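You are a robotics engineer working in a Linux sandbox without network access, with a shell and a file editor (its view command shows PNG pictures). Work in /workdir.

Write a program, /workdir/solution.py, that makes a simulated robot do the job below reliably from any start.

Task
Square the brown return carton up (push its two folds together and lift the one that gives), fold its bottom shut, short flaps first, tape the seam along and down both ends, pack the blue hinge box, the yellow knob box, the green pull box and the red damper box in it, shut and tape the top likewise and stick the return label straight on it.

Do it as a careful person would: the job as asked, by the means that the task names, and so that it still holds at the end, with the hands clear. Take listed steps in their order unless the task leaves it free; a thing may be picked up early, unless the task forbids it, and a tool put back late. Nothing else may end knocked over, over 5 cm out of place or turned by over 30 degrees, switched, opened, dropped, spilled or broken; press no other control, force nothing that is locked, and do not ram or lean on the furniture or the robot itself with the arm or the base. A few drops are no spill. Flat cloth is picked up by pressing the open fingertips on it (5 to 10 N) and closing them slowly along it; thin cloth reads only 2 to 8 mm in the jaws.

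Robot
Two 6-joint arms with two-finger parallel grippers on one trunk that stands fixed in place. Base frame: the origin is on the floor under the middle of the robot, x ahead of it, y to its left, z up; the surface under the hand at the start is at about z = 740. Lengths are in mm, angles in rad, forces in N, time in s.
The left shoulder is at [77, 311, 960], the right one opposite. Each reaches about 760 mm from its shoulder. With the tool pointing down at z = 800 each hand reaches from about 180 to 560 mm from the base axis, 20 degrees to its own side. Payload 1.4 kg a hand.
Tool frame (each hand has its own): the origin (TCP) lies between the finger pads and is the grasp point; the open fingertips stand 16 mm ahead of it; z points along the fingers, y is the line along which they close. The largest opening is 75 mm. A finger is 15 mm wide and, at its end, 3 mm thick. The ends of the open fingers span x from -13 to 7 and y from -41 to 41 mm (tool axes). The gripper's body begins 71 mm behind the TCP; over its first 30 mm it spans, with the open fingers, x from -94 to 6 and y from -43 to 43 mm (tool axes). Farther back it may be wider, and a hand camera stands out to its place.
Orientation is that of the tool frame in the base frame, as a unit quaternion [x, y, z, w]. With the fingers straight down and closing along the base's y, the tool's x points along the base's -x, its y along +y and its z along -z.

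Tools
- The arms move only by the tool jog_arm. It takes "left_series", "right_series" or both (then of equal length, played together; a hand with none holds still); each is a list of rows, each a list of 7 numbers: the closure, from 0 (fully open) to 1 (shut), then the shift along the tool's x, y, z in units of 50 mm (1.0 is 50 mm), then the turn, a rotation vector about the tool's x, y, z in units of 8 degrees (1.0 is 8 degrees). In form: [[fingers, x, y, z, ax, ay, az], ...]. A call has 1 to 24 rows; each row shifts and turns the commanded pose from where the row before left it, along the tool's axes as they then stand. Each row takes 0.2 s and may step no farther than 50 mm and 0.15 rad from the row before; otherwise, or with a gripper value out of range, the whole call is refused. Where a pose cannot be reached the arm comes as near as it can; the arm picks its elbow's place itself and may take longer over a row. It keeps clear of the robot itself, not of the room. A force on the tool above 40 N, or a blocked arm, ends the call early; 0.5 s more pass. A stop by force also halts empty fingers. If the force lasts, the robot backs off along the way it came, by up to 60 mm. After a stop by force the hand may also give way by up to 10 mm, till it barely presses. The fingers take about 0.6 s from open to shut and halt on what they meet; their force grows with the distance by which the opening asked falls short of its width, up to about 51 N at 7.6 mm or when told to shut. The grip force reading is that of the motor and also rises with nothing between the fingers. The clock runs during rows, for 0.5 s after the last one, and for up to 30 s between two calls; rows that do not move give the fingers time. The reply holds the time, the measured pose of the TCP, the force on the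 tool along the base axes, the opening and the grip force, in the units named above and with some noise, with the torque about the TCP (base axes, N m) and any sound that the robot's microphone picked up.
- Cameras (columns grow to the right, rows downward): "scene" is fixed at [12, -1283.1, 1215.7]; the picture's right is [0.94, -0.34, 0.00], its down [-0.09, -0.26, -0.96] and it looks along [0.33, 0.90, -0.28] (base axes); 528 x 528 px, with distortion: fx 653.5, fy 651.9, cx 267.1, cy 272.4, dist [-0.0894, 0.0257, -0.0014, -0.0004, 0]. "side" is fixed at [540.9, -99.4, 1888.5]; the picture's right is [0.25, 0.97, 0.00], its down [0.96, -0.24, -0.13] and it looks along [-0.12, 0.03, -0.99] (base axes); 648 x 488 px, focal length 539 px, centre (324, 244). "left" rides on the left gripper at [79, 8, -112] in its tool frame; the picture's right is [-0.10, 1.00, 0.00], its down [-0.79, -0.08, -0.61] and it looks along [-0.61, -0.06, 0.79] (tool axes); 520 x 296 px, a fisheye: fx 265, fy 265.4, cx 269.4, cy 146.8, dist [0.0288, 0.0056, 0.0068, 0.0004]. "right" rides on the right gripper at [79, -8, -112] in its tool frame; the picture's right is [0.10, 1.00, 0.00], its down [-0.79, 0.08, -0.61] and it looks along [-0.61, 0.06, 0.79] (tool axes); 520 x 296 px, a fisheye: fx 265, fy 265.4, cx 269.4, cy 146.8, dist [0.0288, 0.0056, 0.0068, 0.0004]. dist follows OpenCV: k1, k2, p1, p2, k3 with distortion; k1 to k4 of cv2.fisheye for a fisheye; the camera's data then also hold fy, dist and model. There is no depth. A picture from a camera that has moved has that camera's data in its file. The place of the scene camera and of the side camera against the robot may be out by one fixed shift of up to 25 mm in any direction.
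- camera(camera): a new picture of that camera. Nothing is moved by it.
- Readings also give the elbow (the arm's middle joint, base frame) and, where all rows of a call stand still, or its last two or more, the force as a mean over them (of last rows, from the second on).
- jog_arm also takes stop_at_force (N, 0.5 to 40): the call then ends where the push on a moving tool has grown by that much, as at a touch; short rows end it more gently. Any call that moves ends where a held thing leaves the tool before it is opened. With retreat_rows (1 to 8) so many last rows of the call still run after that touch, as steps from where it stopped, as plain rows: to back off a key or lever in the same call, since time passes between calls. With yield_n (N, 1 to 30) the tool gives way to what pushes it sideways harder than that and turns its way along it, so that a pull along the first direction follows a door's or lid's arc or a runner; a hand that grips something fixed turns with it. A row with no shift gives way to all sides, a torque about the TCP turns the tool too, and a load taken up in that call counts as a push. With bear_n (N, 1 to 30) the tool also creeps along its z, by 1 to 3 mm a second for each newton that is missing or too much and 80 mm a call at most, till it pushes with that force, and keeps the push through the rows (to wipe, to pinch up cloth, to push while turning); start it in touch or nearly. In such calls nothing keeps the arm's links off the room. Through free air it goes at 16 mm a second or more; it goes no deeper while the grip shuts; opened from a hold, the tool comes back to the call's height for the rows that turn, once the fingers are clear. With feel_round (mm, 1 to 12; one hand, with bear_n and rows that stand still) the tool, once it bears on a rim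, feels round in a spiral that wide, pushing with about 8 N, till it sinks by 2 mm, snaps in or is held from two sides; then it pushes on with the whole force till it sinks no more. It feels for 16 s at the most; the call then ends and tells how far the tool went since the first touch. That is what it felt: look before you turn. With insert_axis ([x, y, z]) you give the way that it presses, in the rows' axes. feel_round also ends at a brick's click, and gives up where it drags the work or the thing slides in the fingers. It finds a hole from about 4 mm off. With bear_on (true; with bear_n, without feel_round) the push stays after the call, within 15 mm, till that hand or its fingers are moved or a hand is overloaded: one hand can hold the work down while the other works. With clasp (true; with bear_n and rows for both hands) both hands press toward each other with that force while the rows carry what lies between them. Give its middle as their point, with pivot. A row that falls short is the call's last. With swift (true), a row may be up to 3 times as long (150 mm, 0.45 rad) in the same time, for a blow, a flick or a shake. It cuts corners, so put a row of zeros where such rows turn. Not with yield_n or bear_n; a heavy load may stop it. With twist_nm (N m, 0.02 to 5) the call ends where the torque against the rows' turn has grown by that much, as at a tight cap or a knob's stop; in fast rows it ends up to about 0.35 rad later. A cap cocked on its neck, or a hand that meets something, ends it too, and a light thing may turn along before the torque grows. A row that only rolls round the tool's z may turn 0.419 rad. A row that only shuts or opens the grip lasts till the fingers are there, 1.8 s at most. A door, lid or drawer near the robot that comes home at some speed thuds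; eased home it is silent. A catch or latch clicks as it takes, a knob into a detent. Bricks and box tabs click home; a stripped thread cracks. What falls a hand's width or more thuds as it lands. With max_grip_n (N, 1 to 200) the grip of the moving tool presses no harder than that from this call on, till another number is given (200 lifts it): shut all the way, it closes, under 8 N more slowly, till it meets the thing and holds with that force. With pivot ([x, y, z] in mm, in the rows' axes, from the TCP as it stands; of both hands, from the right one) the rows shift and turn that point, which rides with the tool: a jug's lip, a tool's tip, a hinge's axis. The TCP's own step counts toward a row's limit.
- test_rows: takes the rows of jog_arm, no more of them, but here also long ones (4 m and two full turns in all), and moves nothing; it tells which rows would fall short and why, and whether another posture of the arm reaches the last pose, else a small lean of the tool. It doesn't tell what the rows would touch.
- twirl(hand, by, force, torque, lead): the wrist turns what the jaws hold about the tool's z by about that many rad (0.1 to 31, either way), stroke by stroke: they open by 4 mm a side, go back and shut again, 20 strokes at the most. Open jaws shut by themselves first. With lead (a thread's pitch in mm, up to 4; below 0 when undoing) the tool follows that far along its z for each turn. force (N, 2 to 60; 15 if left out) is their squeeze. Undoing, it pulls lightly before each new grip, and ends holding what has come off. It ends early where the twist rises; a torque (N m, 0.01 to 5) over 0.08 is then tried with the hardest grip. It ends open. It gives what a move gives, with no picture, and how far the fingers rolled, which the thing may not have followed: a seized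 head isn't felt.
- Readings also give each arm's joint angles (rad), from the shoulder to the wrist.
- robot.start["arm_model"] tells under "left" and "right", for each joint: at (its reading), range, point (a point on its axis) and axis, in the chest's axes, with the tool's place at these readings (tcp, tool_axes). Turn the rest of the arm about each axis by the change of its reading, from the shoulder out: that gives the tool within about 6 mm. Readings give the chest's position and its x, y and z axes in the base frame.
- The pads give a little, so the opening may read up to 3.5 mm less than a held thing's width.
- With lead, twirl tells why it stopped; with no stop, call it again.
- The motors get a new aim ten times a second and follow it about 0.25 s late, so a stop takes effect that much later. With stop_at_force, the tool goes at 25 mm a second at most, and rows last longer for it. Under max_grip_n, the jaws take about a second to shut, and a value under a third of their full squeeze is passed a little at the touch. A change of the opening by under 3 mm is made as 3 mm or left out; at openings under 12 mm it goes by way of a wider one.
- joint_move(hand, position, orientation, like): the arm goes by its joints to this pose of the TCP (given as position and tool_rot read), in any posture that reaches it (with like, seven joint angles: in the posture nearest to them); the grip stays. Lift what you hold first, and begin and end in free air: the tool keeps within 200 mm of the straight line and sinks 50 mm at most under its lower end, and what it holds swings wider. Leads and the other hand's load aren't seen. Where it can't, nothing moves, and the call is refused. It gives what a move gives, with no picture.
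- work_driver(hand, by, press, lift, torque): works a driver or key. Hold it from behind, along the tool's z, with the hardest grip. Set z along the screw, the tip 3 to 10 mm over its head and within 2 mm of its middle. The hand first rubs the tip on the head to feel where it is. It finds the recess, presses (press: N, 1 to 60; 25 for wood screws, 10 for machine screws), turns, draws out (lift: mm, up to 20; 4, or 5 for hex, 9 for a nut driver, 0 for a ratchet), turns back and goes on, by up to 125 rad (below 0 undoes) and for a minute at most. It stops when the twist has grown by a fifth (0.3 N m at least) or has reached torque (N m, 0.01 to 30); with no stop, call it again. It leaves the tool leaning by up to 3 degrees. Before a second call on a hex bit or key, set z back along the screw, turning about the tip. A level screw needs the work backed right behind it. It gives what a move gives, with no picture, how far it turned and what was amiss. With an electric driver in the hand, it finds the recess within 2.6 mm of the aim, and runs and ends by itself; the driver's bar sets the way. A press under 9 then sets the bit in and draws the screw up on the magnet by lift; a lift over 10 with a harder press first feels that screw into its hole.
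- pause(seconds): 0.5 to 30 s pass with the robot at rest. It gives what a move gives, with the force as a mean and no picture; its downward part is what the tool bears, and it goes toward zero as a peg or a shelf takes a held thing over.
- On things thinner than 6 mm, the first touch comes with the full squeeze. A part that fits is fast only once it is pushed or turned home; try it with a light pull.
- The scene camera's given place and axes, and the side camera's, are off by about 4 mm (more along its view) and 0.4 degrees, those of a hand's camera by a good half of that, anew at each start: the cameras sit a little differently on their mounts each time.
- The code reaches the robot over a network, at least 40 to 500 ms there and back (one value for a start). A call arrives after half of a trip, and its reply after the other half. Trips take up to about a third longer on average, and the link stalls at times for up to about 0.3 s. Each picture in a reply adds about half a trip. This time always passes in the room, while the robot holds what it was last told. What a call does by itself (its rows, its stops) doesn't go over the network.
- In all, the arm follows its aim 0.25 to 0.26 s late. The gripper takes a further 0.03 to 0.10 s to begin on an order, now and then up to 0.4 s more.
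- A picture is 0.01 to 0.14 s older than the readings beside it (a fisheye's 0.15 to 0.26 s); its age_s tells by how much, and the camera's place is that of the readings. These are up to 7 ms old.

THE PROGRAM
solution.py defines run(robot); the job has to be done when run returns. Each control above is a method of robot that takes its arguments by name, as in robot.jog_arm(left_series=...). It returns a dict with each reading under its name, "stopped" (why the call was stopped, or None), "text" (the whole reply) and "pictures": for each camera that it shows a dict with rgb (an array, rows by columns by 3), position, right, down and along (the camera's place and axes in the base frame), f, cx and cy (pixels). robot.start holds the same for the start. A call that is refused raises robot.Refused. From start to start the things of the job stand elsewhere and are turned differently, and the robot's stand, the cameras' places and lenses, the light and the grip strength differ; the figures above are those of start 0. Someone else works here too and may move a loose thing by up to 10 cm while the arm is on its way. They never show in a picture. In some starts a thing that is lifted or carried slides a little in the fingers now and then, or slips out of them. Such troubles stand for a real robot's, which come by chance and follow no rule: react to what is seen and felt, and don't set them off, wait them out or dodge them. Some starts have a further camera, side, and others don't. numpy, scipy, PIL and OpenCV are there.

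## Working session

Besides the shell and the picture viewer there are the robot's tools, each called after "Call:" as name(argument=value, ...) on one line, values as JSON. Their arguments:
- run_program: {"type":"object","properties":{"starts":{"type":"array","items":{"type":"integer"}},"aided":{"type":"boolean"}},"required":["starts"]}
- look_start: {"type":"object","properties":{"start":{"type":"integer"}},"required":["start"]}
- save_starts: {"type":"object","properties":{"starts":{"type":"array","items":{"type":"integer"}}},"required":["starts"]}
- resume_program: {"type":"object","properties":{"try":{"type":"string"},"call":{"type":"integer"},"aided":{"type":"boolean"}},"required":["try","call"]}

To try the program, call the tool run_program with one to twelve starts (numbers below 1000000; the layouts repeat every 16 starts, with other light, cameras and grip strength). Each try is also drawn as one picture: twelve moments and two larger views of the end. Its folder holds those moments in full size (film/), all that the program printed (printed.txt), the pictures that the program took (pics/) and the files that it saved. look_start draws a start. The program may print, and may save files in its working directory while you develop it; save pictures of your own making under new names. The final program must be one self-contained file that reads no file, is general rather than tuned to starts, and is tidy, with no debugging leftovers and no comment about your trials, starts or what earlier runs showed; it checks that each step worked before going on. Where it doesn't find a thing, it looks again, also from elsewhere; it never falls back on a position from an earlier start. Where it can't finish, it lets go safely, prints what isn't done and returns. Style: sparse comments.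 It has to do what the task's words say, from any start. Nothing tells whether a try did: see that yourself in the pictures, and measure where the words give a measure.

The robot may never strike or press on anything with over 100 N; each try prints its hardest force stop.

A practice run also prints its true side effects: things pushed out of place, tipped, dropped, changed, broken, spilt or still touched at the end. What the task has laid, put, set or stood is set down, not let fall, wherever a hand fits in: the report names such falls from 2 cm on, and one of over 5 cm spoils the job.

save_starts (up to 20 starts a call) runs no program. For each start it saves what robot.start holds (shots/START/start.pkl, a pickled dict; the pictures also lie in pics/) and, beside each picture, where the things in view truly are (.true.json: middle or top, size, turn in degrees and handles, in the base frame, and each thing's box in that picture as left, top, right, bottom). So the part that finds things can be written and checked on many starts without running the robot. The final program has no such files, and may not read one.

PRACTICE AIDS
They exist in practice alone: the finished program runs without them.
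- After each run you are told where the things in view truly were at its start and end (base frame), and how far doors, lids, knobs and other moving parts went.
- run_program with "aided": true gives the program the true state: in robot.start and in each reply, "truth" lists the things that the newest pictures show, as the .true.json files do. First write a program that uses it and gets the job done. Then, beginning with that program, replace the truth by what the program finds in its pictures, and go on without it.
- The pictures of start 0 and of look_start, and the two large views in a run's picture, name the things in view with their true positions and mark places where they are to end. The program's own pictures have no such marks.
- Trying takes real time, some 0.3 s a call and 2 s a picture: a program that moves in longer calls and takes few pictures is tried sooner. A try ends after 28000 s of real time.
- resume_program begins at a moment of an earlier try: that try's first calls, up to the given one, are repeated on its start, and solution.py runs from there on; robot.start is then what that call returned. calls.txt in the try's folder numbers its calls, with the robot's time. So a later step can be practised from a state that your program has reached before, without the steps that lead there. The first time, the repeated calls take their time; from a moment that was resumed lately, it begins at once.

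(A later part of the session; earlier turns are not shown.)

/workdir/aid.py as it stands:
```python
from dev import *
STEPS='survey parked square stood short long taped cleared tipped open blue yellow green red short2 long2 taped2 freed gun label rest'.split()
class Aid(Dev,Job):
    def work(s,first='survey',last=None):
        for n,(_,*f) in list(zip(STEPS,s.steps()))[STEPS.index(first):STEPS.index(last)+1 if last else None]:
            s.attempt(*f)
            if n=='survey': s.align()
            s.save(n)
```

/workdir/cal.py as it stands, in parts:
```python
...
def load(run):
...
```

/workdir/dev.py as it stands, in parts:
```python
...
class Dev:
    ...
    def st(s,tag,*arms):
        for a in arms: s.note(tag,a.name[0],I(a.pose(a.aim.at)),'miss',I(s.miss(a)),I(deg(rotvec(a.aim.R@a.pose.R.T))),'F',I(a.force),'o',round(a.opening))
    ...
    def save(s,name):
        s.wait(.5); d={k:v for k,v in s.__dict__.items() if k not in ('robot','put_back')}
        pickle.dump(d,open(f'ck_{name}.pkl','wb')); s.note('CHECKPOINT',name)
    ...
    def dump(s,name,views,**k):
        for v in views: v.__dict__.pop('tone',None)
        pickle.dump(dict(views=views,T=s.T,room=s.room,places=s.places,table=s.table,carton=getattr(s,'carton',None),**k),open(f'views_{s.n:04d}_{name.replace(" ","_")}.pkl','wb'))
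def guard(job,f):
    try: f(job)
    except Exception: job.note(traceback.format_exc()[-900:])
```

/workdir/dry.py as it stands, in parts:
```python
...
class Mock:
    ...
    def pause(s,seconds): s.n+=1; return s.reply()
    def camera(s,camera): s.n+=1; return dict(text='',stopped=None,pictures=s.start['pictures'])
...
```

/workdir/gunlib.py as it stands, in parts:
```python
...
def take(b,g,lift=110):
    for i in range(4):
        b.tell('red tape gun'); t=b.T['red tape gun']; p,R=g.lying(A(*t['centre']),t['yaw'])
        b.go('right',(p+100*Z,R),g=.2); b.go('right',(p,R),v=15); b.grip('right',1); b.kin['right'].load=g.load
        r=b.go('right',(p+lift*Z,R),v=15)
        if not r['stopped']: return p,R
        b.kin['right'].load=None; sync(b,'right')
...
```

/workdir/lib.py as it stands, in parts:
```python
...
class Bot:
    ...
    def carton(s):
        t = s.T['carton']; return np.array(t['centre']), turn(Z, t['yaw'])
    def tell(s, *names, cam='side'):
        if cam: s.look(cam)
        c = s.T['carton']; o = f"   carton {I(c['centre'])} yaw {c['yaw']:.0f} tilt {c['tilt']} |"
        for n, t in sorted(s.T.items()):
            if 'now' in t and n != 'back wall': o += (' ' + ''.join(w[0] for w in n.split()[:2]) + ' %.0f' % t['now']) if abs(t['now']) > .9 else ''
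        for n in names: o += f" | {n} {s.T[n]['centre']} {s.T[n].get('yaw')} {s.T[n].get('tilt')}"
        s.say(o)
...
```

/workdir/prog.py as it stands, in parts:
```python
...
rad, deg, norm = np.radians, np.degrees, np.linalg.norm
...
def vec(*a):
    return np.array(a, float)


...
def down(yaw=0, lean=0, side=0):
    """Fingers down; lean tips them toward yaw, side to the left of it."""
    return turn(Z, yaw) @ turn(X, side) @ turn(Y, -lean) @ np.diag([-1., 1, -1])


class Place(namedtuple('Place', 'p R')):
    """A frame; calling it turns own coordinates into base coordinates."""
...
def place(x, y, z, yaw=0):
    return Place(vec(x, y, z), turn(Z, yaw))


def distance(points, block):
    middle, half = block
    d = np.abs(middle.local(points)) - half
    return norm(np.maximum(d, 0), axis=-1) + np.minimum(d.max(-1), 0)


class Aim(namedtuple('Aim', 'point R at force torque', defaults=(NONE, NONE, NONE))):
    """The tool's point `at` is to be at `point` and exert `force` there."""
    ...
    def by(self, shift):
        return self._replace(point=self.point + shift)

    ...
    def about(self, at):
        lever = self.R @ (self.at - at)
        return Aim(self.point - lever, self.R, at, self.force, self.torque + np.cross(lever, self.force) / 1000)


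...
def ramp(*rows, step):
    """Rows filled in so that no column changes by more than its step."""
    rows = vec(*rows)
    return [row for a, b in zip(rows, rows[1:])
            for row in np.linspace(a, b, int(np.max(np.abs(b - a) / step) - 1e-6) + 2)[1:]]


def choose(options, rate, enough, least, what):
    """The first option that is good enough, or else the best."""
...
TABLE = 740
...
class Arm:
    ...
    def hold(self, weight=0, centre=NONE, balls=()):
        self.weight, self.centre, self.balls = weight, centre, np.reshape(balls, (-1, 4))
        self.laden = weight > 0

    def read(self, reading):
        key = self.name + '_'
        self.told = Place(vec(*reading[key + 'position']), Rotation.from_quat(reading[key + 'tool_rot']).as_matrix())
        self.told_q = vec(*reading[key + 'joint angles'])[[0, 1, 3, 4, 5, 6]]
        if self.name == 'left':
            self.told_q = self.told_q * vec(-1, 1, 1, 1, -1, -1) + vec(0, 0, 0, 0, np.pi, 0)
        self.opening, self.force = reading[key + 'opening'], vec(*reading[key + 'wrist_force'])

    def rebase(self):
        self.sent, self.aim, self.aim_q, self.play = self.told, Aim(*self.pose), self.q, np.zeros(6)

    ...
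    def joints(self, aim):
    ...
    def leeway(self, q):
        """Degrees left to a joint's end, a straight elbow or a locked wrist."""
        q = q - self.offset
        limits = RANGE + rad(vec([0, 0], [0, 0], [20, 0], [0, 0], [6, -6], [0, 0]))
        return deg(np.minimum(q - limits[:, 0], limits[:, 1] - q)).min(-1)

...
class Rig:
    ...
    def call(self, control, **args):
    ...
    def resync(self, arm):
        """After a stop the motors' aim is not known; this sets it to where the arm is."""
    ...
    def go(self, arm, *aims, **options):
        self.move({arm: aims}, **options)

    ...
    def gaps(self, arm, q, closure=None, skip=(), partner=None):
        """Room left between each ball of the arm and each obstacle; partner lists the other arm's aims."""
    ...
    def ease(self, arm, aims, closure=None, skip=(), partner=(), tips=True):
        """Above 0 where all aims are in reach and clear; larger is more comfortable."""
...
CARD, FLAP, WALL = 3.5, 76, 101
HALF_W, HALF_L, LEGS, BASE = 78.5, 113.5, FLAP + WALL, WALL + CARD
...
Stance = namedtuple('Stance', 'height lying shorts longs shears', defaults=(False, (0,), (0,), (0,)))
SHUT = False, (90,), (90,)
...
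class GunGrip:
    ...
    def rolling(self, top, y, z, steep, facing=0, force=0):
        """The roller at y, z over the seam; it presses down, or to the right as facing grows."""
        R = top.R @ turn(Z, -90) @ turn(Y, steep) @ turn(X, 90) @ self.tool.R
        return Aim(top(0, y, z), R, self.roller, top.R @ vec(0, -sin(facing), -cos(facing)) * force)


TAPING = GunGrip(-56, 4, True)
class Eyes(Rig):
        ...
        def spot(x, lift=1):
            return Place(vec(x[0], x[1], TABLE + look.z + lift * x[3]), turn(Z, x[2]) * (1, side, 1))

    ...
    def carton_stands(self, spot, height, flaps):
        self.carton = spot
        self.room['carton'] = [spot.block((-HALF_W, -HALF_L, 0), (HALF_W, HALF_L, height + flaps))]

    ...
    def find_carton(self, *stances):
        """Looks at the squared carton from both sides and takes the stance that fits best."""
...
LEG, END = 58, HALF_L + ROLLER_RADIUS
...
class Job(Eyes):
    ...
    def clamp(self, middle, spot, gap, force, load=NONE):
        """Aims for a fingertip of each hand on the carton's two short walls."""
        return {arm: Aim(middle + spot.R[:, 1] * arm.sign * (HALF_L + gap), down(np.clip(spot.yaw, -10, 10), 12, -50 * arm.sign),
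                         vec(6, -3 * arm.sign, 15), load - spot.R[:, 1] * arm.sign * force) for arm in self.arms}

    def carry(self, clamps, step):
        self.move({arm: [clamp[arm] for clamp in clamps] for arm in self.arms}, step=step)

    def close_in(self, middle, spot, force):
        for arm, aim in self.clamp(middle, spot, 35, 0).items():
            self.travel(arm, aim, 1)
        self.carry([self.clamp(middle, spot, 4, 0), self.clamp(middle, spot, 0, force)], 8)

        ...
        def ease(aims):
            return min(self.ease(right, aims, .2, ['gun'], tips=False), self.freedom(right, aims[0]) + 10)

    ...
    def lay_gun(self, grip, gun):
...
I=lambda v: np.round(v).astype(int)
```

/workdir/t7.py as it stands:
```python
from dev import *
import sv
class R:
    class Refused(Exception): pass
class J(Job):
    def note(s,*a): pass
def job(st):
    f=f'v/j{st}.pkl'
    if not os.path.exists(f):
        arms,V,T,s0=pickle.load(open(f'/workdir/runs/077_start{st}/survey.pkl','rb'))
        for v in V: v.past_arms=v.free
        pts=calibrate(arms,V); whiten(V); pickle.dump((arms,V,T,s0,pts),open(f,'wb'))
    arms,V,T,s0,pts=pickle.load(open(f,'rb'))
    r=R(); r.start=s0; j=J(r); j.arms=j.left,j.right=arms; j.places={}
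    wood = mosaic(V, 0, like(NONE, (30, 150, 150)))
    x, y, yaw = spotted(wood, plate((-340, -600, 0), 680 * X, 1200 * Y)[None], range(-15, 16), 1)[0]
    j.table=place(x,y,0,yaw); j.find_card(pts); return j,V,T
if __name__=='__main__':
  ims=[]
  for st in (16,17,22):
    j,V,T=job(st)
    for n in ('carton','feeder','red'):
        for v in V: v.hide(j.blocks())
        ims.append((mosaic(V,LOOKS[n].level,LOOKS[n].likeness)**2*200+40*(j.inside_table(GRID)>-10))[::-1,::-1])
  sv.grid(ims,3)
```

```bash
cd /workdir; cat > t41.py <<'E'
from aid import *
import t7
class B(Aid):
    def __init__(s,f):
        s.__dict__.update(pickle.load(open(f,'rb'))); s.T={}
    def note(s,*a): pass
def goal_of(b,height):
    def rate(spot, yaws=(-1.5, 1.5)):
        tops = [place(*spot(0, 0, height + CARD), spot.yaw + yaw) for yaw in yaws]
        return b.ease(b.right, [TAPING.rolling(top, END + 5, z, 5) for top in tops for z in (0, -LEG)], 1, ['carton'])
    spots = [place(*(b.tape_spot.p + (x, y, 0)), b.tape_spot.yaw + yaw) for y, x, yaw in product((0, -8), (4, 10, 16, 22), (1, 2, 3))]
    g=choose(spots, rate, 9, -np.inf, 'to tape'); return g,rate
def why(b,arm,aims,closure,skip,partner):
    q=np.array([arm.joints(a) for a in aims]); names=[k for k,bl in b.room.items() if k not in skip for _ in bl]+['shoulder']+['other']*len(partner)
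    g=b.gaps(arm,q,closure,skip,partner); i=np.unravel_index(g.argmin(),g.shape)
    return f'lee {2*arm.leeway(q).min():.0f} gap {g.min():.0f} {names[i[2]]}:{i[1]}'
if __name__=='__main__':
  for f in sorted(glob.glob('runs/1[012]*/ck_long2.pkl')):
    if int(f[5:8])<107: continue
    b=B(f); h=BASE; g,rate=goal_of(b,h); b.room.pop('gun',None); b.right.hold(*TAPING.load); b.right.closure=1
    top=Place(g(0,0,h+CARD),g.R)
    way=lambda st:[TAPING.rolling(top, END, z, st) for z in (-20, -LEG)]
    low=choose(range(0, 26, 5), lambda st: b.ease(b.right, way(st), skip=['carton']), 3, -80, 'to end the tape')
    holds = [Aim(top(18, y, 0), down(yaw, 32, -12), vec(3, 2, 16)) for y, yaw in product((10, -10), (-20, -5))]
    E=[b.ease(b.left,[a,a.by(30*Z)],1,['carton'],way(low)) for a in holds]; a=holds[int(np.argmax(E))]
    print(f[5:17],I(g.p[:2]),round(g.yaw),'rate',round(rate(g)),'low',low,why(b,b.right,way(low),1,['carton'],()),'| hold',I(E),why(b,b.left,[a,a.by(30*Z)],1,['carton'],way(low)), I(deg(b.right.offset)))
E
python3 t41.py
```

```text
107_start60/ [443 -85] 6 rate 11 low 0 lee 31 gap 11 robot:6 | hold [73 77 86 89] lee 89 gap 92 other:22 [ 0  1  0  2  1 -5]
107_start61/ [449 -85] 7 rate 10 low 0 lee 27 gap 8 robot:6 | hold [72 77 81 82] lee 84 gap 82 other:0 [0 0 0 1 0 3]
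107_start63/ [443 -85] 6 rate 12 low 0 lee 29 gap 12 robot:6 | hold [73 77 83 80] lee 83 gap 86 other:22 [0 0 0 5 0 2]
107_start64/ [443 -85] 6 rate 12 low 0 lee 42 gap 13 robot:6 | hold [73 77 84 82] lee 84 gap 86 other:22 [ 0  0  0  4  2 -1]
107_start65/ [449 -85] 7 rate 10 low 0 lee 28 gap 7 robot:6 | hold [72 77 81 82] lee 84 gap 82 other:0 [ 0  0  0 -4 -1 -2]
107_start66/ [443 -85] 6 rate 10 low 0 lee 22 gap 8 robot:6 | hold [73 77 86 90] lee 91 gap 90 other:0 [ 1  1  0 -1  1  0]
107_start67/ [443 -85] 6 rate 11 low 0 lee 24 gap 9 robot:6 | hold [73 77 86 86] lee 86 gap 89 other:0 [ 0  1  0  1 -1 -2]
107_start68/ [455 -73] 9 rate 5 low 0 lee 20 gap 4 robot:6 | hold [72 76 77 79] lee 89 gap 79 other:0 [ 0  0  0  0 -2  1]
107_start69/ [443 -85] 6 rate 11 low 0 lee 39 gap 11 robot:6 | hold [73 77 86 85] lee 87 gap 86 other:22 [ 0  0  0  0  3 -1]
107_start70/ [443 -85] 6 rate 11 low 0 lee 24 gap 9 robot:6 | hold [73 77 86 86] lee 88 gap 86 other:22 [-1  0  0 -1 -2 -2]
107_start71/ [449 -85] 7 rate 10 low 0 lee 23 gap 7 robot:6 | hold [72 77 77 78] lee 87 gap 78 other:0 [ 0  0  0 -2  0  2]
118_start72/ [443 -85] 6 rate 12 low 0 lee 35 gap 12 robot:6 | hold [73 77 86 86] lee 88 gap 86 other:22 [ 0  0  0 -1  0 -4]
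118_start84/ [455 -73] 10 rate 1 low 5 lee 44 gap 9 robot:7 | hold [65 66 60 61] lee 103 gap 66 other:0 [ 0  0  0  0 -2  1]
118_start85/ [443 -85] 6 rate 12 low 0 lee 39 gap 12 robot:6 | hold [73 77 86 85] lee 88 gap 86 other:22 [ 0  0  0  0  3 -1]
118_start86/ [443 -85] 6 rate 11 low 0 lee 24 gap 10 robot:6 | hold [73 77 86 85] lee 87 gap 86 other:22 [-1  0  0 -1 -2 -2]
118_start87/ [455 -85] 8 rate 10 low 0 lee 26 gap 7 robot:6 | hold [72 77 74 75] lee 98 gap 77 other:22 [ 0  0  0 -2  0  2]
118_start88/ [443 -85] 6 rate 12 low 0 lee 34 gap 11 robot:6 | hold [73 77 86 86] lee 88 gap 86 other:22 [ 0  0  0 -1  0 -4]
124_start100 [455 -73] 10 rate 1 low 5 lee 44 gap 9 robot:7 | hold [64 66 59 61] lee 104 gap 66 other:0 [ 0  0  0  0 -2  1]
124_start97/ [449 -85] 7 rate 10 low 0 lee 24 gap 7 robot:6 | hold [72 77 80 82] lee 84 gap 82 other:0 [ 0  0  0 -4 -1 -1]
```

```bash
cd /workdir; cat > t42.py <<'E'
from t41 import *
for f in ('runs/124_start100/ck_long2.pkl',):
    b=B(f); h=BASE; g0,rate=goal_of(b,h); b.room.pop('gun',None); b.right.hold(*TAPING.load); b.right.closure=1
    print(I(b.right.seat.p-b.right.base),I(b.left.seat.p-b.left.base),I(b.tape_spot.p),b.tape_spot.yaw,I(b.places['feeder'].p),b.places['feeder'].yaw, list(b.room))
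    for x,y,yaw in [(455,-73,10),(450,-73,10),(445,-73,10),(440,-73,10),(455,-73,8),(455,-73,12),(455,-65,10),(455,-58,10),(455,-80,10),(455,-85,8),(465,-73,10),(465,-73,12),(470,-65,12)]:
        g=place(x,y,TABLE,yaw); top=Place(g(0,0,h+CARD),g.R)
        way=lambda st:[TAPING.rolling(top, END, z, st) for z in (-20, -LEG)]
        R=[b.ease(b.right, way(st), skip=['carton']) for st in range(0,26,5)]
        holds = [Aim(top(18, y, 0), down(yaw, 32, -12), vec(3, 2, 16)) for y, yaw in product((10, -10), (-20, -5))]
        H=[max(b.ease(b.left,[a,a.by(30*Z)],1,['carton'],way(st)) for a in holds) for st in range(0,26,5)]
        print((x,y,yaw),round(rate(g,[0])),'right',I(R),why(b,b.right,way(5),1,['carton'],()),'hold',I(H),'feeder',round(float(distance(g(0,-END-20,60),b.room['feeder'][0]))))
E
python3 t42.py
```

```text
[-8 -3  3] [ 6  2 -3] [433 -65 740] 7.0 [ 447 -319  740] -80.48606722241948 ['robot', 'table', 'card', 'carton', 'feeder']
(455, -73, 10) 8 right [ 0  9 10 15 24 33] lee 44 gap 9 robot:7 hold [76 66 54 45 40 32] feeder 36
(450, -73, 10) 4 right [-3  5  6 11 21 33] lee 43 gap 5 robot:7 hold [76 64 51 42 37 31] feeder 37
(445, -73, 10) 0 right [-7  0  1  7 17 30] lee 42 gap 0 robot:7 hold [76 62 49 40 34 31] feeder 38
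(440, -73, 10) -5 right [-10  -4  -3   3  14  28] lee 41 gap -4 robot:7 hold [75 60 47 37 31 30] feeder 39
(455, -73, 8) 11 right [-106   15   20   24   32   33] lee 24 gap 15 robot:6 hold [84 74 63 54 48 39] feeder 36
(455, -73, 12) -2 right [-6 -1  0  6 17 30] lee 46 gap -1 robot:7 hold [73 58 46 37 32 26] feeder 36
(455, -65, 10) 6 right [-1  8 10 15 25 33] lee 31 gap 8 robot:6 hold [77 67 55 46 40 35] feeder 44
(455, -58, 10) -104 right [-108    5   11   15   25   33] lee 14 gap 5 robot:6 hold [79 69 57 47 40 38] feeder 51
(455, -80, 10) 8 right [ 1  9 10 15 24 33] lee 44 gap 9 robot:7 hold [76 64 53 44 40 29] feeder 29
(455, -85, 8) 16 right [ 9 18 19 24 32 33] lee 42 gap 18 robot:6 hold [80 72 61 53 47 34] feeder 24
(465, -73, 10) 14 right [ 8 16 19 23 32 33] lee 39 gap 16 robot:6 hold [78 70 59 50 46 33] feeder 35
(465, -73, 12) 7 right [ 1  8  9 14 24 33] lee 48 gap 8 robot:7 hold [75 62 50 42 38 27] feeder 35
(470, -65, 12) 11 right [ 3 12 14 19 28 33] lee 42 gap 12 robot:6 hold [75 65 54 45 41 30] feeder 44
```

```bash
cd /workdir; cat src/j_pack.py; grep -n "to hold the carton" final.py
```

```text
    # packing

    def box_grips(self, name, box):
        """Ways to grip the box across its width, the plainest first, each as the tool's place in the box's frame."""
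        length, width, height = BOXES[name]
        options = sorted(product((0, 10, 20, 30, 40, 48, -10, -20), (0, -8, 8), (0, .5)), key=lambda option: np.abs(option) @ (1, 4, 15))
        for (lean, side, off), flip in product(options, (0, 180)):
            R = turn(Z, flip)
            tip = R @ vec(-off * (length / 2 - 18), 0, max(height / 2 - 20, 9 + abs(side) / 2 - height / 2))
            yield Aim(box(tip), box.R @ R @ down(0, lean, side), TIP), max(1 - (width + 24) / OPENING, 0), lean == side == off == 0

    def box_room(self, name, box, *skip):
        """How freely the box would lie there."""
        length, width, _ = BOXES[name]
        spine = box(np.outer((-1, 0, 1), X) * (length - width + 10) / 2)
        return min(self.inside_table(spine).min(), *[distance(spine, b).min() for b in self.blocks(name, *skip)]) - width / 2

    def take_box(self, name, box, aim, closure):
        """Grips and lifts the box; tells where it sits in the hand."""
        left, size = self.left, BOXES[name]
        self.travel(left, aim.by(45 * Z).back(10), closure)
        seen = self.check_stayed(name, left)
        box, aim = seen, aim.carried(box, seen)
        self.go(left, aim.by(16 * Z).back(14), step=15)
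        self.settle(left)
        self.st('over', left)
        self.go(left, aim, step=10)
        self.st('down', left)
        if norm(self.miss(left)) > 22:
            raise Miss(f'the fingers do not get round the {name} box')
        self.grip(left, 1, 14)
        self.st('box', left)
        if abs(left.opening - size[1]) > 12:
            raise Miss(f'the {name} box was missed')
        hand = left.pose
        held = Place(hand.local(box.p), hand.R.T @ box.R)
        self.carry_box(size, held)
        self.put_back = partial(self.lay_box, name, box, aim)
        del self.room[name]
        self.go(left, aim.by(45 * Z), step=12)
        return held

    def carry_box(self, size, held):
        balls = [(*held(x, 0, 0), size[1] / 2) for x in np.linspace(-1, 1, 4) * (size[0] - size[1] + 10) / 2]
        self.left.hold(1.2, held.p, balls)

    def release_box(self, size):
        self.left.hold()
        self.grip(self.left, max(1 - (size[1] + 8) / OPENING, 0))

    def lay_box(self, name, box, aim):
        left = self.left
        self.travel(left, aim.by(40 * Z), pace=.7)
        self.go(left, aim.by(-1 * Z), step=8)
        self.release_box(BOXES[name])
        self.go(left, aim.by(45 * Z).back(10), step=15)
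        self.enter(name, box)

    def handy_spot(self, name, box, aim, closure):
        """A free place where the hand can take the box from straight above, and the aim that lays it there."""
        left, size = self.left, BOXES[name]
        tool = Place(box.local(aim.point), box.R.T @ aim.R)

        def grip_at(spot):
            return Aim(spot(tool.p), spot.R @ tool.R, TIP)

        def rate(spot):
            aims = [grip_at(spot), Aim(spot(0, 0, size[2] / 2 - 20), down(heading(-grip_at(spot).R[:, 0])), TIP)]
            room = self.box_room(name, spot) - 12
            return room - 100 if room < 0 else min(room, self.ease(left, aims, closure, [name, 'table']), self.freedom(left, *aims))

        ahead = 180 * (tool.R[0, 0] > 0)
        spots = [Place(left.base * (1, 1, 0) + turn(Z, a) @ vec(r, 0, box.p[2]), turn(Z, a + ahead))
                 for r, a in product(range(280, 470, 20), range(-40, 80, 5))]
        spot = choose(sorted(spots, key=lambda s: norm(s.p - box.p)), rate, 15, 0, f'to set the {name} box down')
        return spot, grip_at(spot)

    def rake(self, name, box):
        """Hooks the fingertips over the box's far edge and draws it nearer."""
        left, size = self.left, BOXES[name]
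        bearing = heading(box.p - left.base)
        slant = wrap(box.yaw + 90 - bearing, 180)
        across, toward = turn(Z, bearing + slant) @ X, turn(Z, bearing + slant / 2) @ -X

        def stroke(way, lean, part):
            hook = Aim(box.p + across * (size[1] / 2 + 14) + Z * (size[2] / 2 - 14 / np.tan(rad(lean))),
                       down(bearing + part * slant, lean), vec(7, 0, 16))
            drawn = hook.by(toward * way)._replace(R=down(bearing + part * slant, max(lean - way / 5, 45)))
            return [hook.by(25 * Z + 25 * toward), hook.by(12 * Z), hook.push(-2 * Z), drawn.push(-2 * Z), drawn.by(40 * Z)]

        def rate(option):
            room = self.box_room(name, Place(box.p + toward * option[0], box.R), 'work')
            aims = stroke(*option)
            return min(room + 5, self.ease(left, aims, .6, [name, 'work'], tips=False), self.freedom(left, *aims) + 6)

        option = choose(product((100, 70, 40), (45, 50, 55, 60, 64), (1, .5, 0)), rate, 3, -np.inf, f'to draw the {name} box nearer')
        if rate(option) < -6:
            return self.clear_lane(name)
        aims = stroke(*option)
        self.note('rake', round(norm(aims[3].point - aims[2].point)), I(aims[0].R[:, 2] * 100))
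        self.travel(left, aims[0], .6)
        self.go(left, aims[1], step=10)
        self.settle(left)
        self.go(left, *aims[2:], step=9)

    def clear_lane(self, name):
        """Moves the other boxes out from between this one and the shoulder."""
        box, before = self.places[name], self.room.get('work', [])
        if len(before) > 1:
            raise Trouble(f'the {name} box is hemmed in')
        lane = place(*box.p[:2], TABLE, heading(box.p - self.left.base)).block((-130, -70, 0), (50, 70, 1))
        self.room['work'] = [*before, lane]
        try:
            for other in set(BOXES) - self.packed - {name}:
                if self.in_the_way(other):
                    self.handle(self.left, other, lambda: self.get_ready(other))
        finally:
            self.room['work'] = before

    def put_in(self, name):
        left, size, slot, spot = self.left, BOXES[name], SLOTS[name], self.carton
        box, grip, closure = self.get_ready(name)
        held = self.take_box(name, box, grip, closure)
        R = spot.R @ turn(Y, -slot[3]) @ turn(X, 1) @ turn(Z, -90 if held.R[0, 0] < 0 else 90) @ held.R.T

        def over(z):
            return left.tipped(Aim(spot(*slot[:2], z + size[2] / 2), R, held.p), np.interp(z, (100, 215), (0, 15 - slot[3] / 2)))

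        self.travel(left, over(BASE + FLAP + 35), pace=.7)
        slide = self.box_slide(name, held, self.look(left))
        if abs(slide) > 15:
            self.carry_box(size, held._replace(p=held(slide, 0, 0)))
            self.lay_box(name, *self.handy_spot(name, box, grip.by(-slide * box.R @ X), closure))
            raise Miss(f'the {name} box has slid in the fingers')
        try:
            self.go(left, over(BASE + FLAP - 20), step=15)
            self.settle(left)
            self.go(left, over(120), over(slot[2] + 25), step=14)
            self.settle(left)
            self.go(left, over(slot[2] + 1), step=6)
            if self.miss(left)[2] < -36:
                self.go(left, over(120), over(BASE + FLAP + 35), step=20)
                raise Trouble(f'the {name} box does not go down')
        except Miss:
            self.note('MISS over the carton')
            self.resync(left)
        self.st('in', left); self.tell(name)
        set_down = abs(left.opening - size[1]) < 12
        self.release_box(size)
        self.packed |= {name}
        self.go(left, over(120), step=20)
        inside = set_down or self.box_inside(name, self.look(left))
        self.go(left, over(BASE + FLAP + 35), step=20)
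        self.tell(name)
        if not inside:
            self.packed -= {name}
            raise Miss(f'the {name} box is not in the carton')

    def box_grip(self, name, box):
        left = self.left
        for aim, closure, plain in self.box_grips(name, box):
            aims = aim, aim.by(45 * Z)
            if left.reach(*aims) > 2 and min(self.freedom(left, *aims), self.ease(left, [aim], closure, [name, 'table', 'work'])) > 0:
                return aim, closure, plain
        return None

    def get_ready(self, name):
        """Turns and moves the box until it is out of the way and can be taken from above; gives that grip."""
        for _ in range(7):
            box = self.find(name, self.left)
            grip = self.box_grip(name, box)
            self.note(name, I(box.p), round(box.yaw), grip and (I(grip[0].R[:, 2] * 100), grip[2]))
            if grip is None:
                self.rake(name, box)
            elif grip[2] and not self.in_the_way(name):
                return box, grip[0], grip[1]
            else:
                handy = self.handy_spot(name, box, *grip[:2])
                self.take_box(name, box, *grip[:2])
                self.lay_box(name, *handy)
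        raise Trouble(f'the {name} box cannot be got hold of')

    def in_the_way(self, name):
        length, width, _ = BOXES[name]
        spine = self.places[name](np.outer((-1, 0, 1), X) * (length - width + 10) / 2)
        return any(distance(spine, block).min() < width / 2 + 10 for block in self.room.get('work', ()))

    def make_room(self, block, every=False):
        """Takes the boxes out of block, the nearest first."""
        self.rest(self.right)
        self.room['work'] = [block]
        try:
            for name in sorted(BOXES, key=lambda name: norm(self.places[name].p - self.left.base)):
                if every or self.in_the_way(name):
                    self.handle(self.left, name, lambda: self.get_ready(name))
        finally:
            del self.room['work']

    def pack(self, name):
        self.stand_at(PACK_SPOT, BASE, 1.6)
        self.rest(self.right)
        if name not in self.packed:
            self.handle(self.left, name, lambda: self.put_in(name))
        self.find_carton(Stance(BASE))

1799:        hold = choose(holds, lambda a: self.ease(left, [a, a.by(30 * Z)], 1, ['carton'], way(low)), 35, 10, 'to hold the carton')
```

```bash
cd /workdir; grep -n "def block" -B1 -A6 src/a_geom.py; grep -n "def distance" -A8 src/a_geom.py; grep -n "def frame" -A6 src/a_geom.py; cat > t43.py <<'E'
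from t41 import *
rows=[]
for f in sorted(glob.glob('runs/*/ck_survey.pkl')):
    if int(f[5:8])<100: continue
    b=B(f); st=int(f.split('start')[1].split('/')[0]); blk=b.room['card'][0]
    P=vec([470,-60,850],[470,-60,925])
    rows.append((st%16,st,f[5:8],I(blk[0].p),I(blk[0].R[:,2]*100),I(blk[1]),I(distance(P,blk))))
for r in sorted(rows,key=lambda r:r[:2]): print(*r)
E
python3 t43.py
```

```text
85-
86:    def block(self, low, high):
87-        low, high = vec(*low), vec(*high)
88-        return Place(self((low + high) / 2), self.R), (high - low) / 2
89-
90-    @property
91-    def yaw(self):
92-        return heading(self.R[:, 0])
99:def distance(points, block):
100-    middle, half = block
101-    d = np.abs(middle.local(points)) - half
102-    return norm(np.maximum(d, 0), axis=-1) + np.minimum(d.max(-1), 0)
103-
104-
105-class Aim(namedtuple('Aim', 'point R at force torque', defaults=(NONE, NONE, NONE))):
106-    """The tool's point `at` is to be at `point` and exert `force` there."""
107-
66:def frame(z, x):
67-    z = unit(z)
68-    x = unit(x - z * (z @ x))
69-    return np.c_[x, np.cross(z, x), z]
70-
71-
72-def down(yaw=0, lean=0, side=0):
0 48 104 [829 -58 827] [ 86   2 -51] [177 223  76] [243 281]
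0 64 107 [826 -62 826] [ 86   2 -51] [174 228  76] [242 280]
1 49 104 [902 144 826] [ 85   7 -52] [177 220  76] [321 358]
1 65 107 [894 141 831] [ 86   7 -51] [178 227  76] [313 349]
1 97 124 [895 143 830] [ 85   8 -52] [177 228  76] [313 350]
2 50 104 [972 109 825] [ 86   0 -52] [177 223  76] [372 405]
2 66 107 [970 106 825] [ 86   0 -52] [176 227  76] [370 404]
3 51 104 [919 154 826] [ 86   0 -51] [177 224  76] [323 360]
3 67 107 [917 154 826] [ 86   0 -51] [177 227  76] [321 358]
4 52 104 [788 252 826] [ 86   2 -51] [174 228  76] [229 266]
4 68 107 [785 252 829] [ 86   2 -51] [176 228  76] [226 262]
4 84 118 [785 253 827] [ 86   3 -51] [175 227  76] [227 264]
4 100 124 [786 254 830] [ 86   3 -51] [177 227  76] [227 264]
5 53 104 [861 155 829] [ 86  -2 -51] [177 228  76] [266 304]
5 69 107 [863 155 829] [ 86  -2 -51] [177 228  76] [267 305]
5 85 118 [862 157 829] [ 86  -2 -51] [177 227  76] [267 305]
6 54 104 [925  70 827] [ 86   0 -52] [177 227  76] [327 364]
6 70 107 [928  71 827] [ 86   0 -51] [177 227  76] [331 367]
6 86 118 [925  69 827] [ 86   0 -51] [177 227  76] [328 364]
7 55 104 [809  32 827] [ 86   0 -51] [176 223  76] [226 265]
7 71 107 [808  34 828] [ 86   0 -51] [177 220  76] [225 264]
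7 87 118 [808  31 828] [ 86   0 -51] [176 223  76] [225 264]
8 56 104 [783  41 830] [ 86   1 -51] [176 228  76] [205 243]
8 72 118 [780  44 832] [ 86   1 -51] [181 225  76] [201 239]
8 88 118 [781  48 829] [ 86   1 -51] [177 221  76] [203 242]
9 57 104 [860 120 829] [ 86  -3 -51] [176 227  76] [264 302]
10 58 104 [706 -11 827] [ 85 -12 -51] [174 223  76] [130 168]
11 59 104 [754 116 826] [ 86  -2 -52] [174 223  76] [175 214]
12 60 107 [904  55 825] [ 86   1 -52] [177 227  76] [309 347]
13 61 107 [815 105 827] [ 86   2 -51] [176 223  76] [235 274]
14 62 107 [891 -10 826] [ 85 -11 -52] [176 225  76] [288 327]
15 63 107 [863  98 827] [ 86   0 -51] [177 227  76] [272 310]
```

```bash
cd /workdir; python3 - <<'E'
for run,lo,hi in (('122_start100',1355,1515),('124_start100',985,1125)):
    L=[l.split() for l in open(f'runs/{run}/calls.txt')]
    print(run,' '.join((f'[{L[i][0]}]' if int(L[i][0])%10==0 else '')+L[i][3][0]+f'{float(L[i][1])-float(L[i-1][1]):.1f}' for i in range(lo,hi) if L[i][3]!='pause' or int(L[i][0])%10==0))
E
```

```text
122_start100 j2.6 c0.4 j4.8 [1360]p1.4 c0.4 j4.7 j3.8 j2.3 j2.6 j1.2 j1.1 j1.1 j1.2 [1370]j2.2 j3.5 j2.8 c0.5 j4.2 c0.4 j4.9 [1380]c0.5 j4.3 j3.4 c0.4 j1.9 c0.4 j4.0 [1390]c0.4 j4.9 j4.5 j2.4 j2.5 j1.2 j1.1 j1.2 j1.1 j2.1 [1400]j3.7 j3.3 c0.5 j2.9 c0.4 j4.9 c0.4 [1410]j4.4 j4.4 c0.4 j2.0 c0.5 j3.7 c0.4 [1420]j3.5 c0.4 j2.4 c0.5 j5.0 c0.4 j2.5 [1430]p1.4 c0.4 j3.4 c0.4 j2.3 j1.1 j1.2 j1.4 [1440]c0.4 j2.7 j5.8 c0.4 j4.4 j2.7 j2.2 j2.3 j1.3 [1450]j1.4 j1.3 j1.3 j1.4 j1.4 j5.0 j1.3 j1.2 j1.1 j1.2 [1460]j1.1 j3.1 j4.4 j1.2 j1.1 j1.2 j1.1 j1.1 j1.2 j1.2 [1470]j1.1 j1.3 j1.1 j1.2 j1.2 j1.1 j1.2 j1.2 j1.2 j1.1 [1480]j1.1 j1.1 j1.2 j1.2 j1.1 j1.1 j1.2 j1.1 j1.2 j1.1 [1490]j1.3 j1.2 j1.1 j1.2 j1.1 j1.2 j1.7 j2.1 j2.0 j1.3 [1500]j5.7 j2.3 j1.8 j1.7 j1.2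 j1.3 j1.8 j4.1 j2.0 j4.7 [1510]p1.4 c0.4 j4.4 c0.6 j1.7
124_start100 c0.4 j2.1 c0.4 [990]j4.4 c0.5 j3.3 j4.0 j2.4 j1.8 j1.3 j1.3 [1000]j1.1 j1.2 j2.1 j3.6 j2.8 c0.5 j4.4 c0.4 [1010]j2.1 c0.6 j4.8 j4.2 c0.5 j1.9 c0.4 [1020]j4.2 c0.3 j3.8 c0.4 j2.1 c0.4 j5.0 [1030]p1.4 c0.4 j2.6 c0.4 j5.0 c0.5 j2.3 j1.1 [1040]j1.2 j1.5 c0.5 j2.7 j5.9 c0.4 j4.6 j2.8 [1050]j2.1 c0.4 j2.4 j1.4 j1.4 j1.4 j1.4 j1.4 j1.4 j5.0 [1060]c0.4 j1.4 j1.3 j1.1 j1.3 j1.2 j3.1 j4.5 j1.3 j1.1 [1070]j1.2 j1.2 j1.1 j1.2 j1.1 j1.3 j1.1 j1.1 j1.1 j1.2 [1080]j1.1 j1.2 j1.1 j1.2 j1.1 j1.3 j1.2 j1.1 j1.2 j1.1 [1090]j1.1 j1.2 j1.1 j1.2 j1.1 j1.3 j1.1 j1.3 j1.2 j1.2 [1100]j1.2 j5.2 j1.6 j1.2 j1.1 j1.2 j1.2 c0.4 c0.6 j1.4 [1110]j1.4 j1.3 j1.1 j1.3 j1.2 j1.1 j1.1 j1.2 j1.2 j1.1 [1120]j1.1 j1.2 c0.4 c0.7 j2.7 j5.0
```

```bash
cd /workdir; cat > stub_probe.py <<'E'
import pickle
def run(robot):
    out = [robot.start]
    robot.pause(seconds=.5)
    for c in ('scene', 'right', 'left'):
        out.append(robot.camera(camera=c))
    pickle.dump(out, open('probe.pkl', 'wb'))
E
cp stub_probe.py solution.py
```

```text
(no output)
```

Call:
resume_program(try="122_start100", call=1495, aided=true)

```text
start 100: the program ran to its end; ended at 3046 s after 4 calls; force stops 0; side effects: rc gun is still touched; picture: runs/125_start100/film.png
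truly, at the start (base frame, mm): brown return carton middle [378.0, 206.0, 742.0], turned -94.0 degrees; blue hinge box middle [480.0, 389.0, 759.0], turned -168.0 degrees; brown return carton inside top [334.0, 209.0, 818.0], turned -94.0 degrees; yellow knob box middle [427.0, 554.0, 759.0], turned 103.0 degrees; green pull box middle [358.0, 419.0, 755.0], turned -71.0 degrees; red damper box middle [560.0, 535.0, 754.0], turned -128.0 degrees; return label middle [431.0, -327.0, 815.0], turned -81.0 degrees; brown return carton back bottom flap middle [280.0, 62.0, 751.0], turned to 0.0 degrees (shut 90.0, open 0.0); brown return carton right bottom flap middle [281.0, 27.0, 744.0], turned to -0.0 degrees (shut 90.0, open 0.0); brown return carton back wall middle [369.0, 56.0, 751.0], turned to 178.0 degrees (shut 90.0, open 0.0); brown return carton right wall middle [366.0, 21.0, 744.0], turned to 2.0 degrees (shut 90.0, open 0.0); brown return carton right top flap middle [451.0, 16.0, 744.0], turned to -0.0 degrees (shut 90.0, open 0.0); brown return carton back top flap middle [457.0, 51.0, 751.0], turned to 0.0 degrees (shut 90.0, open 0.0); brown return carton front bottom flap middle [290.0, 212.0, 742.0], turned to 0.0 degrees (shut 90.0, open 0.0); brown return carton left bottom flap middle [296.0, 247.0, 748.0], turned to 0.0 degrees (shut 90.0, open 0.0); brown return carton left wall middle [381.0, 241.0, 748.0], turned to 2.0 degrees (shut 90.0, open 0.0)
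truly, at the end (base frame, mm): brown return carton middle [468.0, -69.0, 792.0], turned -80.0 degrees; blue hinge box middle [430.0, -60.0, 765.0], turned 97.0 degrees; yellow knob box middle [436.0, -53.0, 803.0], turned -79.0 degrees; green pull box middle [358.0, -72.0, 762.0], turned 101.0 degrees; red damper box middle [357.0, -69.0, 791.0], turned 101.0 degrees; return label middle [431.0, -327.0, 815.0], turned -81.0 degrees; red tape gun middle [342.0, 150.0, 932.0], turned -79.0 degrees; brown return carton left wall middle [371.0, 27.0, 792.0], turned to 90.4 degrees (shut 90.0, open 0.0); brown return carton left top flap middle [378.0, -10.0, 839.0], turned to 90.0 degrees (shut 90.0, open 0.0); brown return carton left bottom flap middle [378.0, -10.0, 745.0], turned to 89.7 degrees (shut 90.0, open 0.0); brown return carton back top flap middle [354.0, -89.0, 843.0], turned to 90.3 degrees (shut 90.0, open 0.0); brown return carton front top flap middle [430.0, -76.0, 843.0], turned to 90.3 degrees (shut 90.0, open 0.0); brown return carton back wall middle [316.0, -96.0, 792.0], turned to 89.6 degrees (shut 90.0, open 0.0); brown return carton back bottom flap middle [354.0, -89.0, 742.0], turned to 90.0 degrees (shut 90.0, open 0.0); brown return carton front bottom flap middle [430.0, -76.0, 742.0], turned to 90.0 degrees (shut 90.0, open 0.0); brown return carton right top flap middle [406.0, -155.0, 837.0], turned to 93.3 degrees (shut 90.0, open 0.0)
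truly, parts that move: brown return carton back bottom flap turns from 90 (shut) to 0 (open) degrees: 0 at the start, -8.4 to 90.6 on the way, 90 at the end; brown return carton right bottom flap turns from 90 (shut) to 0 (open) degrees: -0 at the start, -0.1 to 154.5 on the way, 89.7 at the end; brown return carton back wall turns from 90 (shut) to 0 (open) degrees: 178 at the start, 45 to 178 on the way, 89.6 at the end; brown return carton right wall turns from 90 (shut) to 0 (open) degrees: 2 at the start, 2 to 135 on the way, 90.4 at the end; brown return carton right top flap turns from 90 (shut) to 0 (open) degrees: -0 at the start, -0 to 154.2 on the way, 93.3 at the end; brown return carton back top flap turns from 90 (shut) to 0 (open) degrees: 0 at the start, -1.4 to 90.5 on the way, 90.3 at the end; brown return carton front bottom flap turns from 90 (shut) to 0 (open) degrees: 0 at the start, -1 to 90.5 on the way, 90 at the end; brown return carton left bottom flap turns from 90 (shut) to 0 (open) degrees: 0 at the start, 0 to 154.3 on the way, 89.7 at the end
```

```bash
cd /workdir; cp final.py solution.py; ls runs | tail -1; python3 - <<'E'
import pickle,glob
o=pickle.load(open(sorted(glob.glob('runs/125*/probe.pkl'))[0],'rb'))
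print(o[0]['text'][:900])
E
```

```text
125_start100
clock: 3042.9
left_position: [331.1, 570.1, 1167.2]
left_tool_rot: [-0.274, 0.847, 0.156, 0.428]
left_wrist_force: [1.1, 0.6, -0.7]
left_torque: [0.01, 0.03, -0.01]
left_opening: 0.0
left_gripper_force: 44.9
left_joint angles: [-0.826, -0.099, 0.0, 1.41, 0.894, 1.44, -0.133]
left_elbow: [56.1, 294.8, 1223.1]
right_position: [335.4, 208.5, 948.8]
right_tool_rot: [-0.427, 0.545, -0.31, 0.652]
right_wrist_force: [0.3, 2.7, -6.0]
right_torque: [0.26, 0.02, -0.03]
right_opening: 21.8
right_gripper_force: 59.0
right_joint angles: [1.37, 1.004, 0.0, 1.433, -0.97, 2.717, -1.203]
right_elbow: [108.0, -61.9, 1102.0]
right joints allow a turn about the tool's z of: [3.142, -0.698]
chest position: [0.0, 0.0, 960.1]
chest axes: [[1.0, 0.0, 0.0], [0.0, 1.0, 0.0], [0.0, 0.0, 1.0]]
```

```bash
cd /workdir; python3 - <<'E'
import re
for run,lo,hi in (('122_start100',0,1460),):
    L=[l.split() for l in open(f'runs/{run}/calls.txt')]
    s=''.join({'jog_arm':'j','pause':'p','camera':'c','joint_move':'M'}[l[3]] for l in L[:hi])
    out=[]
    for m in re.finditer(r'(?:j{1,2}pc){2,}|j+|.',s):
        t=m[0]; out.append(f'F{t.count("c")}({m.end()}:{float(L[m.end()-1][1]):.0f}s)' if t.count('c')>1 else f'j{len(t)}' if t[0]=='j' else t)
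    print(' '.join(out))
E
python3 - <<'E'
import cv2,numpy as np
a=cv2.imread('/workdir/runs/122_start100/film.png')
cells=[a[200:400,1020:1220],a[400:600,60:260],a[400:600,380:580],a[400:600,700:900]]
cv2.imwrite('/workdir/v/a.png',np.hstack([cv2.resize(c[50:190,50:200],None,fx=2.4,fy=2.4,interpolation=cv2.INTER_CUBIC) for c in cells]))
E
```

```text
j3 p c F40(127:241s) j3 p c j9 p c F3(153:295s) j8 p c F4(177:358s) p c j23 p j4 p c F5(225:471s) j11 p c F5(254:543s) j5 p j4 p c F5(282:635s) j36 p j4 p c F10(356:784s) j4 p c j3 p c j83 p c F22(520:1067s) j11 p c F9(561:1144s) j8 p c F5(587:1206s) j10 p c F10(631:1316s) j8 p c j11 p c F10(687:1419s) j7 p c j11 p c F10(741:1520s) j8 p c j11 p c F10(796:1623s) j8 p c j10 p c F5(834:1689s) j11 p c F5(863:1748s) j5 p j4 p c F5(891:1834s) j31 M M j6 p j4 p c F5(953:1956s) j11 p c F5(982:2016s) j11 p c F5(1011:2077s) j11 p c F5(1040:2136s) j11 p c F5(1069:2198s) j36 p j4 p c F5(1128:2318s) j11 p c F5(1157:2382s) j11 p c F5(1186:2442s) j11 p c F5(1215:2500s) j11 p c F5(1244:2559s) j36 p j4 p c F5(1303:2679s) j11 p c F5(1332:2740s) j11 p c F5(1361:2800s) j11 p c F5(1390:2861s) j11 p c F10(1434:2948s) j4 p c j2 p c j16
```

View /workdir/v/a.png

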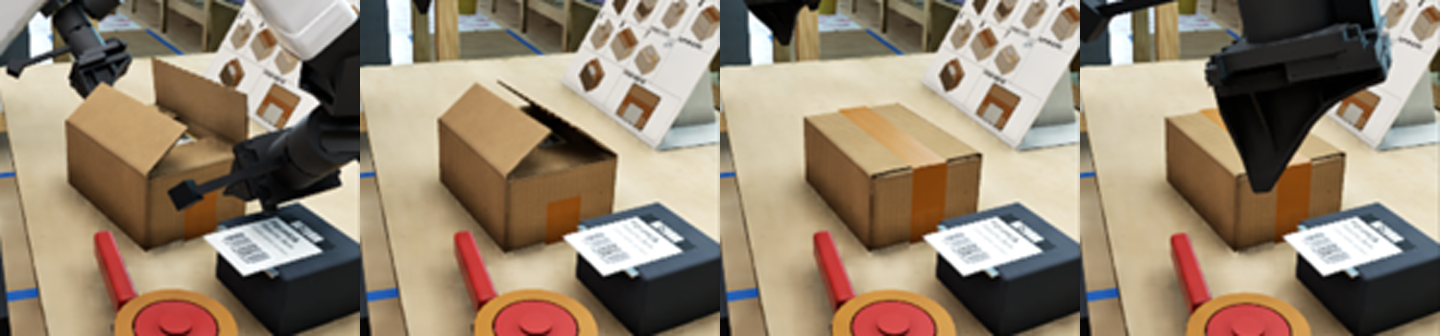

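```bash
cd /workdir; cat > solution.py <<'E'
import sys; sys.path.insert(0,'/workdir')
from aid import *
def main(b):
    b.load('124_start100','long2'); b.take(b.robot.start); left,right=b.arms
    b.room.pop('gun',None); right.hold(*TAPING.load); right.closure=left.closure=1
    for a in b.arms: a.read(b.robot.start); a.rebase(); a.adrift=True
    b.carton_stands(place(382,-81,TABLE,10),BASE,CARD)
    for a in b.arms: b.resync(a)
    right.aim=right.aim.about(TAPING.roller)
    top=Place(b.carton(0,0,BASE+CARD),b.carton.R)
    b.go(right,TAPING.rolling(top,END+25,0,40),TAPING.rolling(top,END+90,50,55),step=15,swing=5)
    b.lay_gun(TAPING,b.gun_park)
    b.find_carton(Stance(BASE,*SHUT)); b.save('stuck')
    start,goal,z=b.carton,place(455,-73,TABLE,10),82
    b.close_in(start(0,0,z),start,5); b.st('closed',*b.arms); b.tell()
    for c in ('left','right'): b.call('camera',camera=c)
    spots=[place(x,y,TABLE,yaw) for x,y,yaw in ramp(*[(*s.p[:2],s.yaw) for s in (start,goal)],step=(10,10,1.5))]
    for s in spots[1::2]:
        b.carry([b.clamp(s(0,0,z),s,0,5,1.3*X)],12); b.st('carry',*b.arms); b.tell()
    for c in ('left','right'): b.call('camera',camera=c)
def run(robot): guard(Aid(robot),main)
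E
```

```text
(no output)
```

Call:
resume_program(try="122_start100", call=1495, aided=true)

```text
start 100: the program ran to its end; ended at 3130 s after 47 calls; force stops 0; side effects: return carton is still touched; return carton right is still touched; picture: runs/126_start100/film.png
truly, at the start (base frame, mm): brown return carton middle [378.0, 206.0, 742.0], turned -94.0 degrees; blue hinge box middle [480.0, 389.0, 759.0], turned -168.0 degrees; brown return carton inside top [334.0, 209.0, 818.0], turned -94.0 degrees; yellow knob box middle [427.0, 554.0, 759.0], turned 103.0 degrees; green pull box middle [358.0, 419.0, 755.0], turned -71.0 degrees; red damper box middle [560.0, 535.0, 754.0], turned -128.0 degrees; return label middle [431.0, -327.0, 815.0], turned -81.0 degrees; brown return carton back bottom flap middle [280.0, 62.0, 751.0], turned to 0.0 degrees (shut 90.0, open 0.0); brown return carton right bottom flap middle [281.0, 27.0, 744.0], turned to -0.0 degrees (shut 90.0, open 0.0); brown return carton back wall middle [369.0, 56.0, 751.0], turned to 178.0 degrees (shut 90.0, open 0.0); brown return carton right wall middle [366.0, 21.0, 744.0], turned to 2.0 degrees (shut 90.0, open 0.0); brown return carton right top flap middle [451.0, 16.0, 744.0], turned to -0.0 degrees (shut 90.0, open 0.0); brown return carton back top flap middle [457.0, 51.0, 751.0], turned to 0.0 degrees (shut 90.0, open 0.0); brown return carton front bottom flap middle [290.0, 212.0, 742.0], turned to 0.0 degrees (shut 90.0, open 0.0); brown return carton left bottom flap middle [296.0, 247.0, 748.0], turned to 0.0 degrees (shut 90.0, open 0.0); brown return carton left wall middle [381.0, 241.0, 748.0], turned to 2.0 degrees (shut 90.0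, open 0.0)
truly, at the end (base frame, mm): brown return carton middle [470.0, -71.0, 792.0], turned -80.0 degrees; return label middle [431.0, -327.0, 815.0], turned -81.0 degrees; brown return carton right wall middle [413.0, -194.0, 792.0], turned to 90.4 degrees (shut 90.0, open 0.0); brown return carton right top flap middle [407.0, -156.0, 837.0], turned to 93.2 degrees (shut 90.0, open 0.0); brown return carton left top flap middle [382.0, -11.0, 839.0], turned to 90.0 degrees (shut 90.0, open 0.0); brown return carton left wall middle [376.0, 27.0, 792.0], turned to 90.4 degrees (shut 90.0, open 0.0); brown return carton front top flap middle [432.0, -78.0, 843.0], turned to 90.2 degrees (shut 90.0, open 0.0); brown return carton right bottom flap middle [407.0, -156.0, 745.0], turned to 89.7 degrees (shut 90.0, open 0.0); label feeder middle [456.0, -323.0, 777.0], turned -81.0 degrees; brown return carton back top flap middle [356.0, -89.0, 843.0], turned to 90.3 degrees (shut 90.0, open 0.0); brown return carton back bottom flap middle [356.0, -89.0, 742.0], turned to 90.0 degrees (shut 90.0, open 0.0); brown return carton back wall middle [318.0, -95.0, 792.0], turned to 89.6 degrees (shut 90.0, open 0.0); red tape gun middle [298.0, -361.0, 769.0], turned -90.0 degrees; carton leaflet middle [758.0, 240.0, 873.0], turned -89.0 degrees
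truly, parts that move: brown return carton back bottom flap turns from 90 (shut) to 0 (open) degrees: 0 at the start, 0 to 90 on the way, 90 at the end; brown return carton right bottom flap turns from 90 (shut) to 0 (open) degrees: -0 at the start, -0 to 89.7 on the way, 89.7 at the end; brown return carton back wall turns from 90 (shut) to 0 (open) degrees: 178 at the start, 89.6 to 178 on the way, 89.6 at the end; brown return carton right wall turns from 90 (shut) to 0 (open) degrees: 2 at the start, 2 to 90.4 on the way, 90.4 at the end; brown return carton right top flap turns from 90 (shut) to 0 (open) degrees: -0 at the start, -0 to 93.3 on the way, 93.2 at the end; brown return carton back top flap turns from 90 (shut) to 0 (open) degrees: 0 at the start, 0 to 90.3 on the way, 90.3 at the end; brown return carton front bottom flap turns from 90 (shut) to 0 (open) degrees: 0 at the start, 0 to 0 on the way, 0 at the end; brown return carton left bottom flap turns from 90 (shut) to 0 (open) degrees: 0 at the start, 0 to 0 on the way, 0 at the end
```

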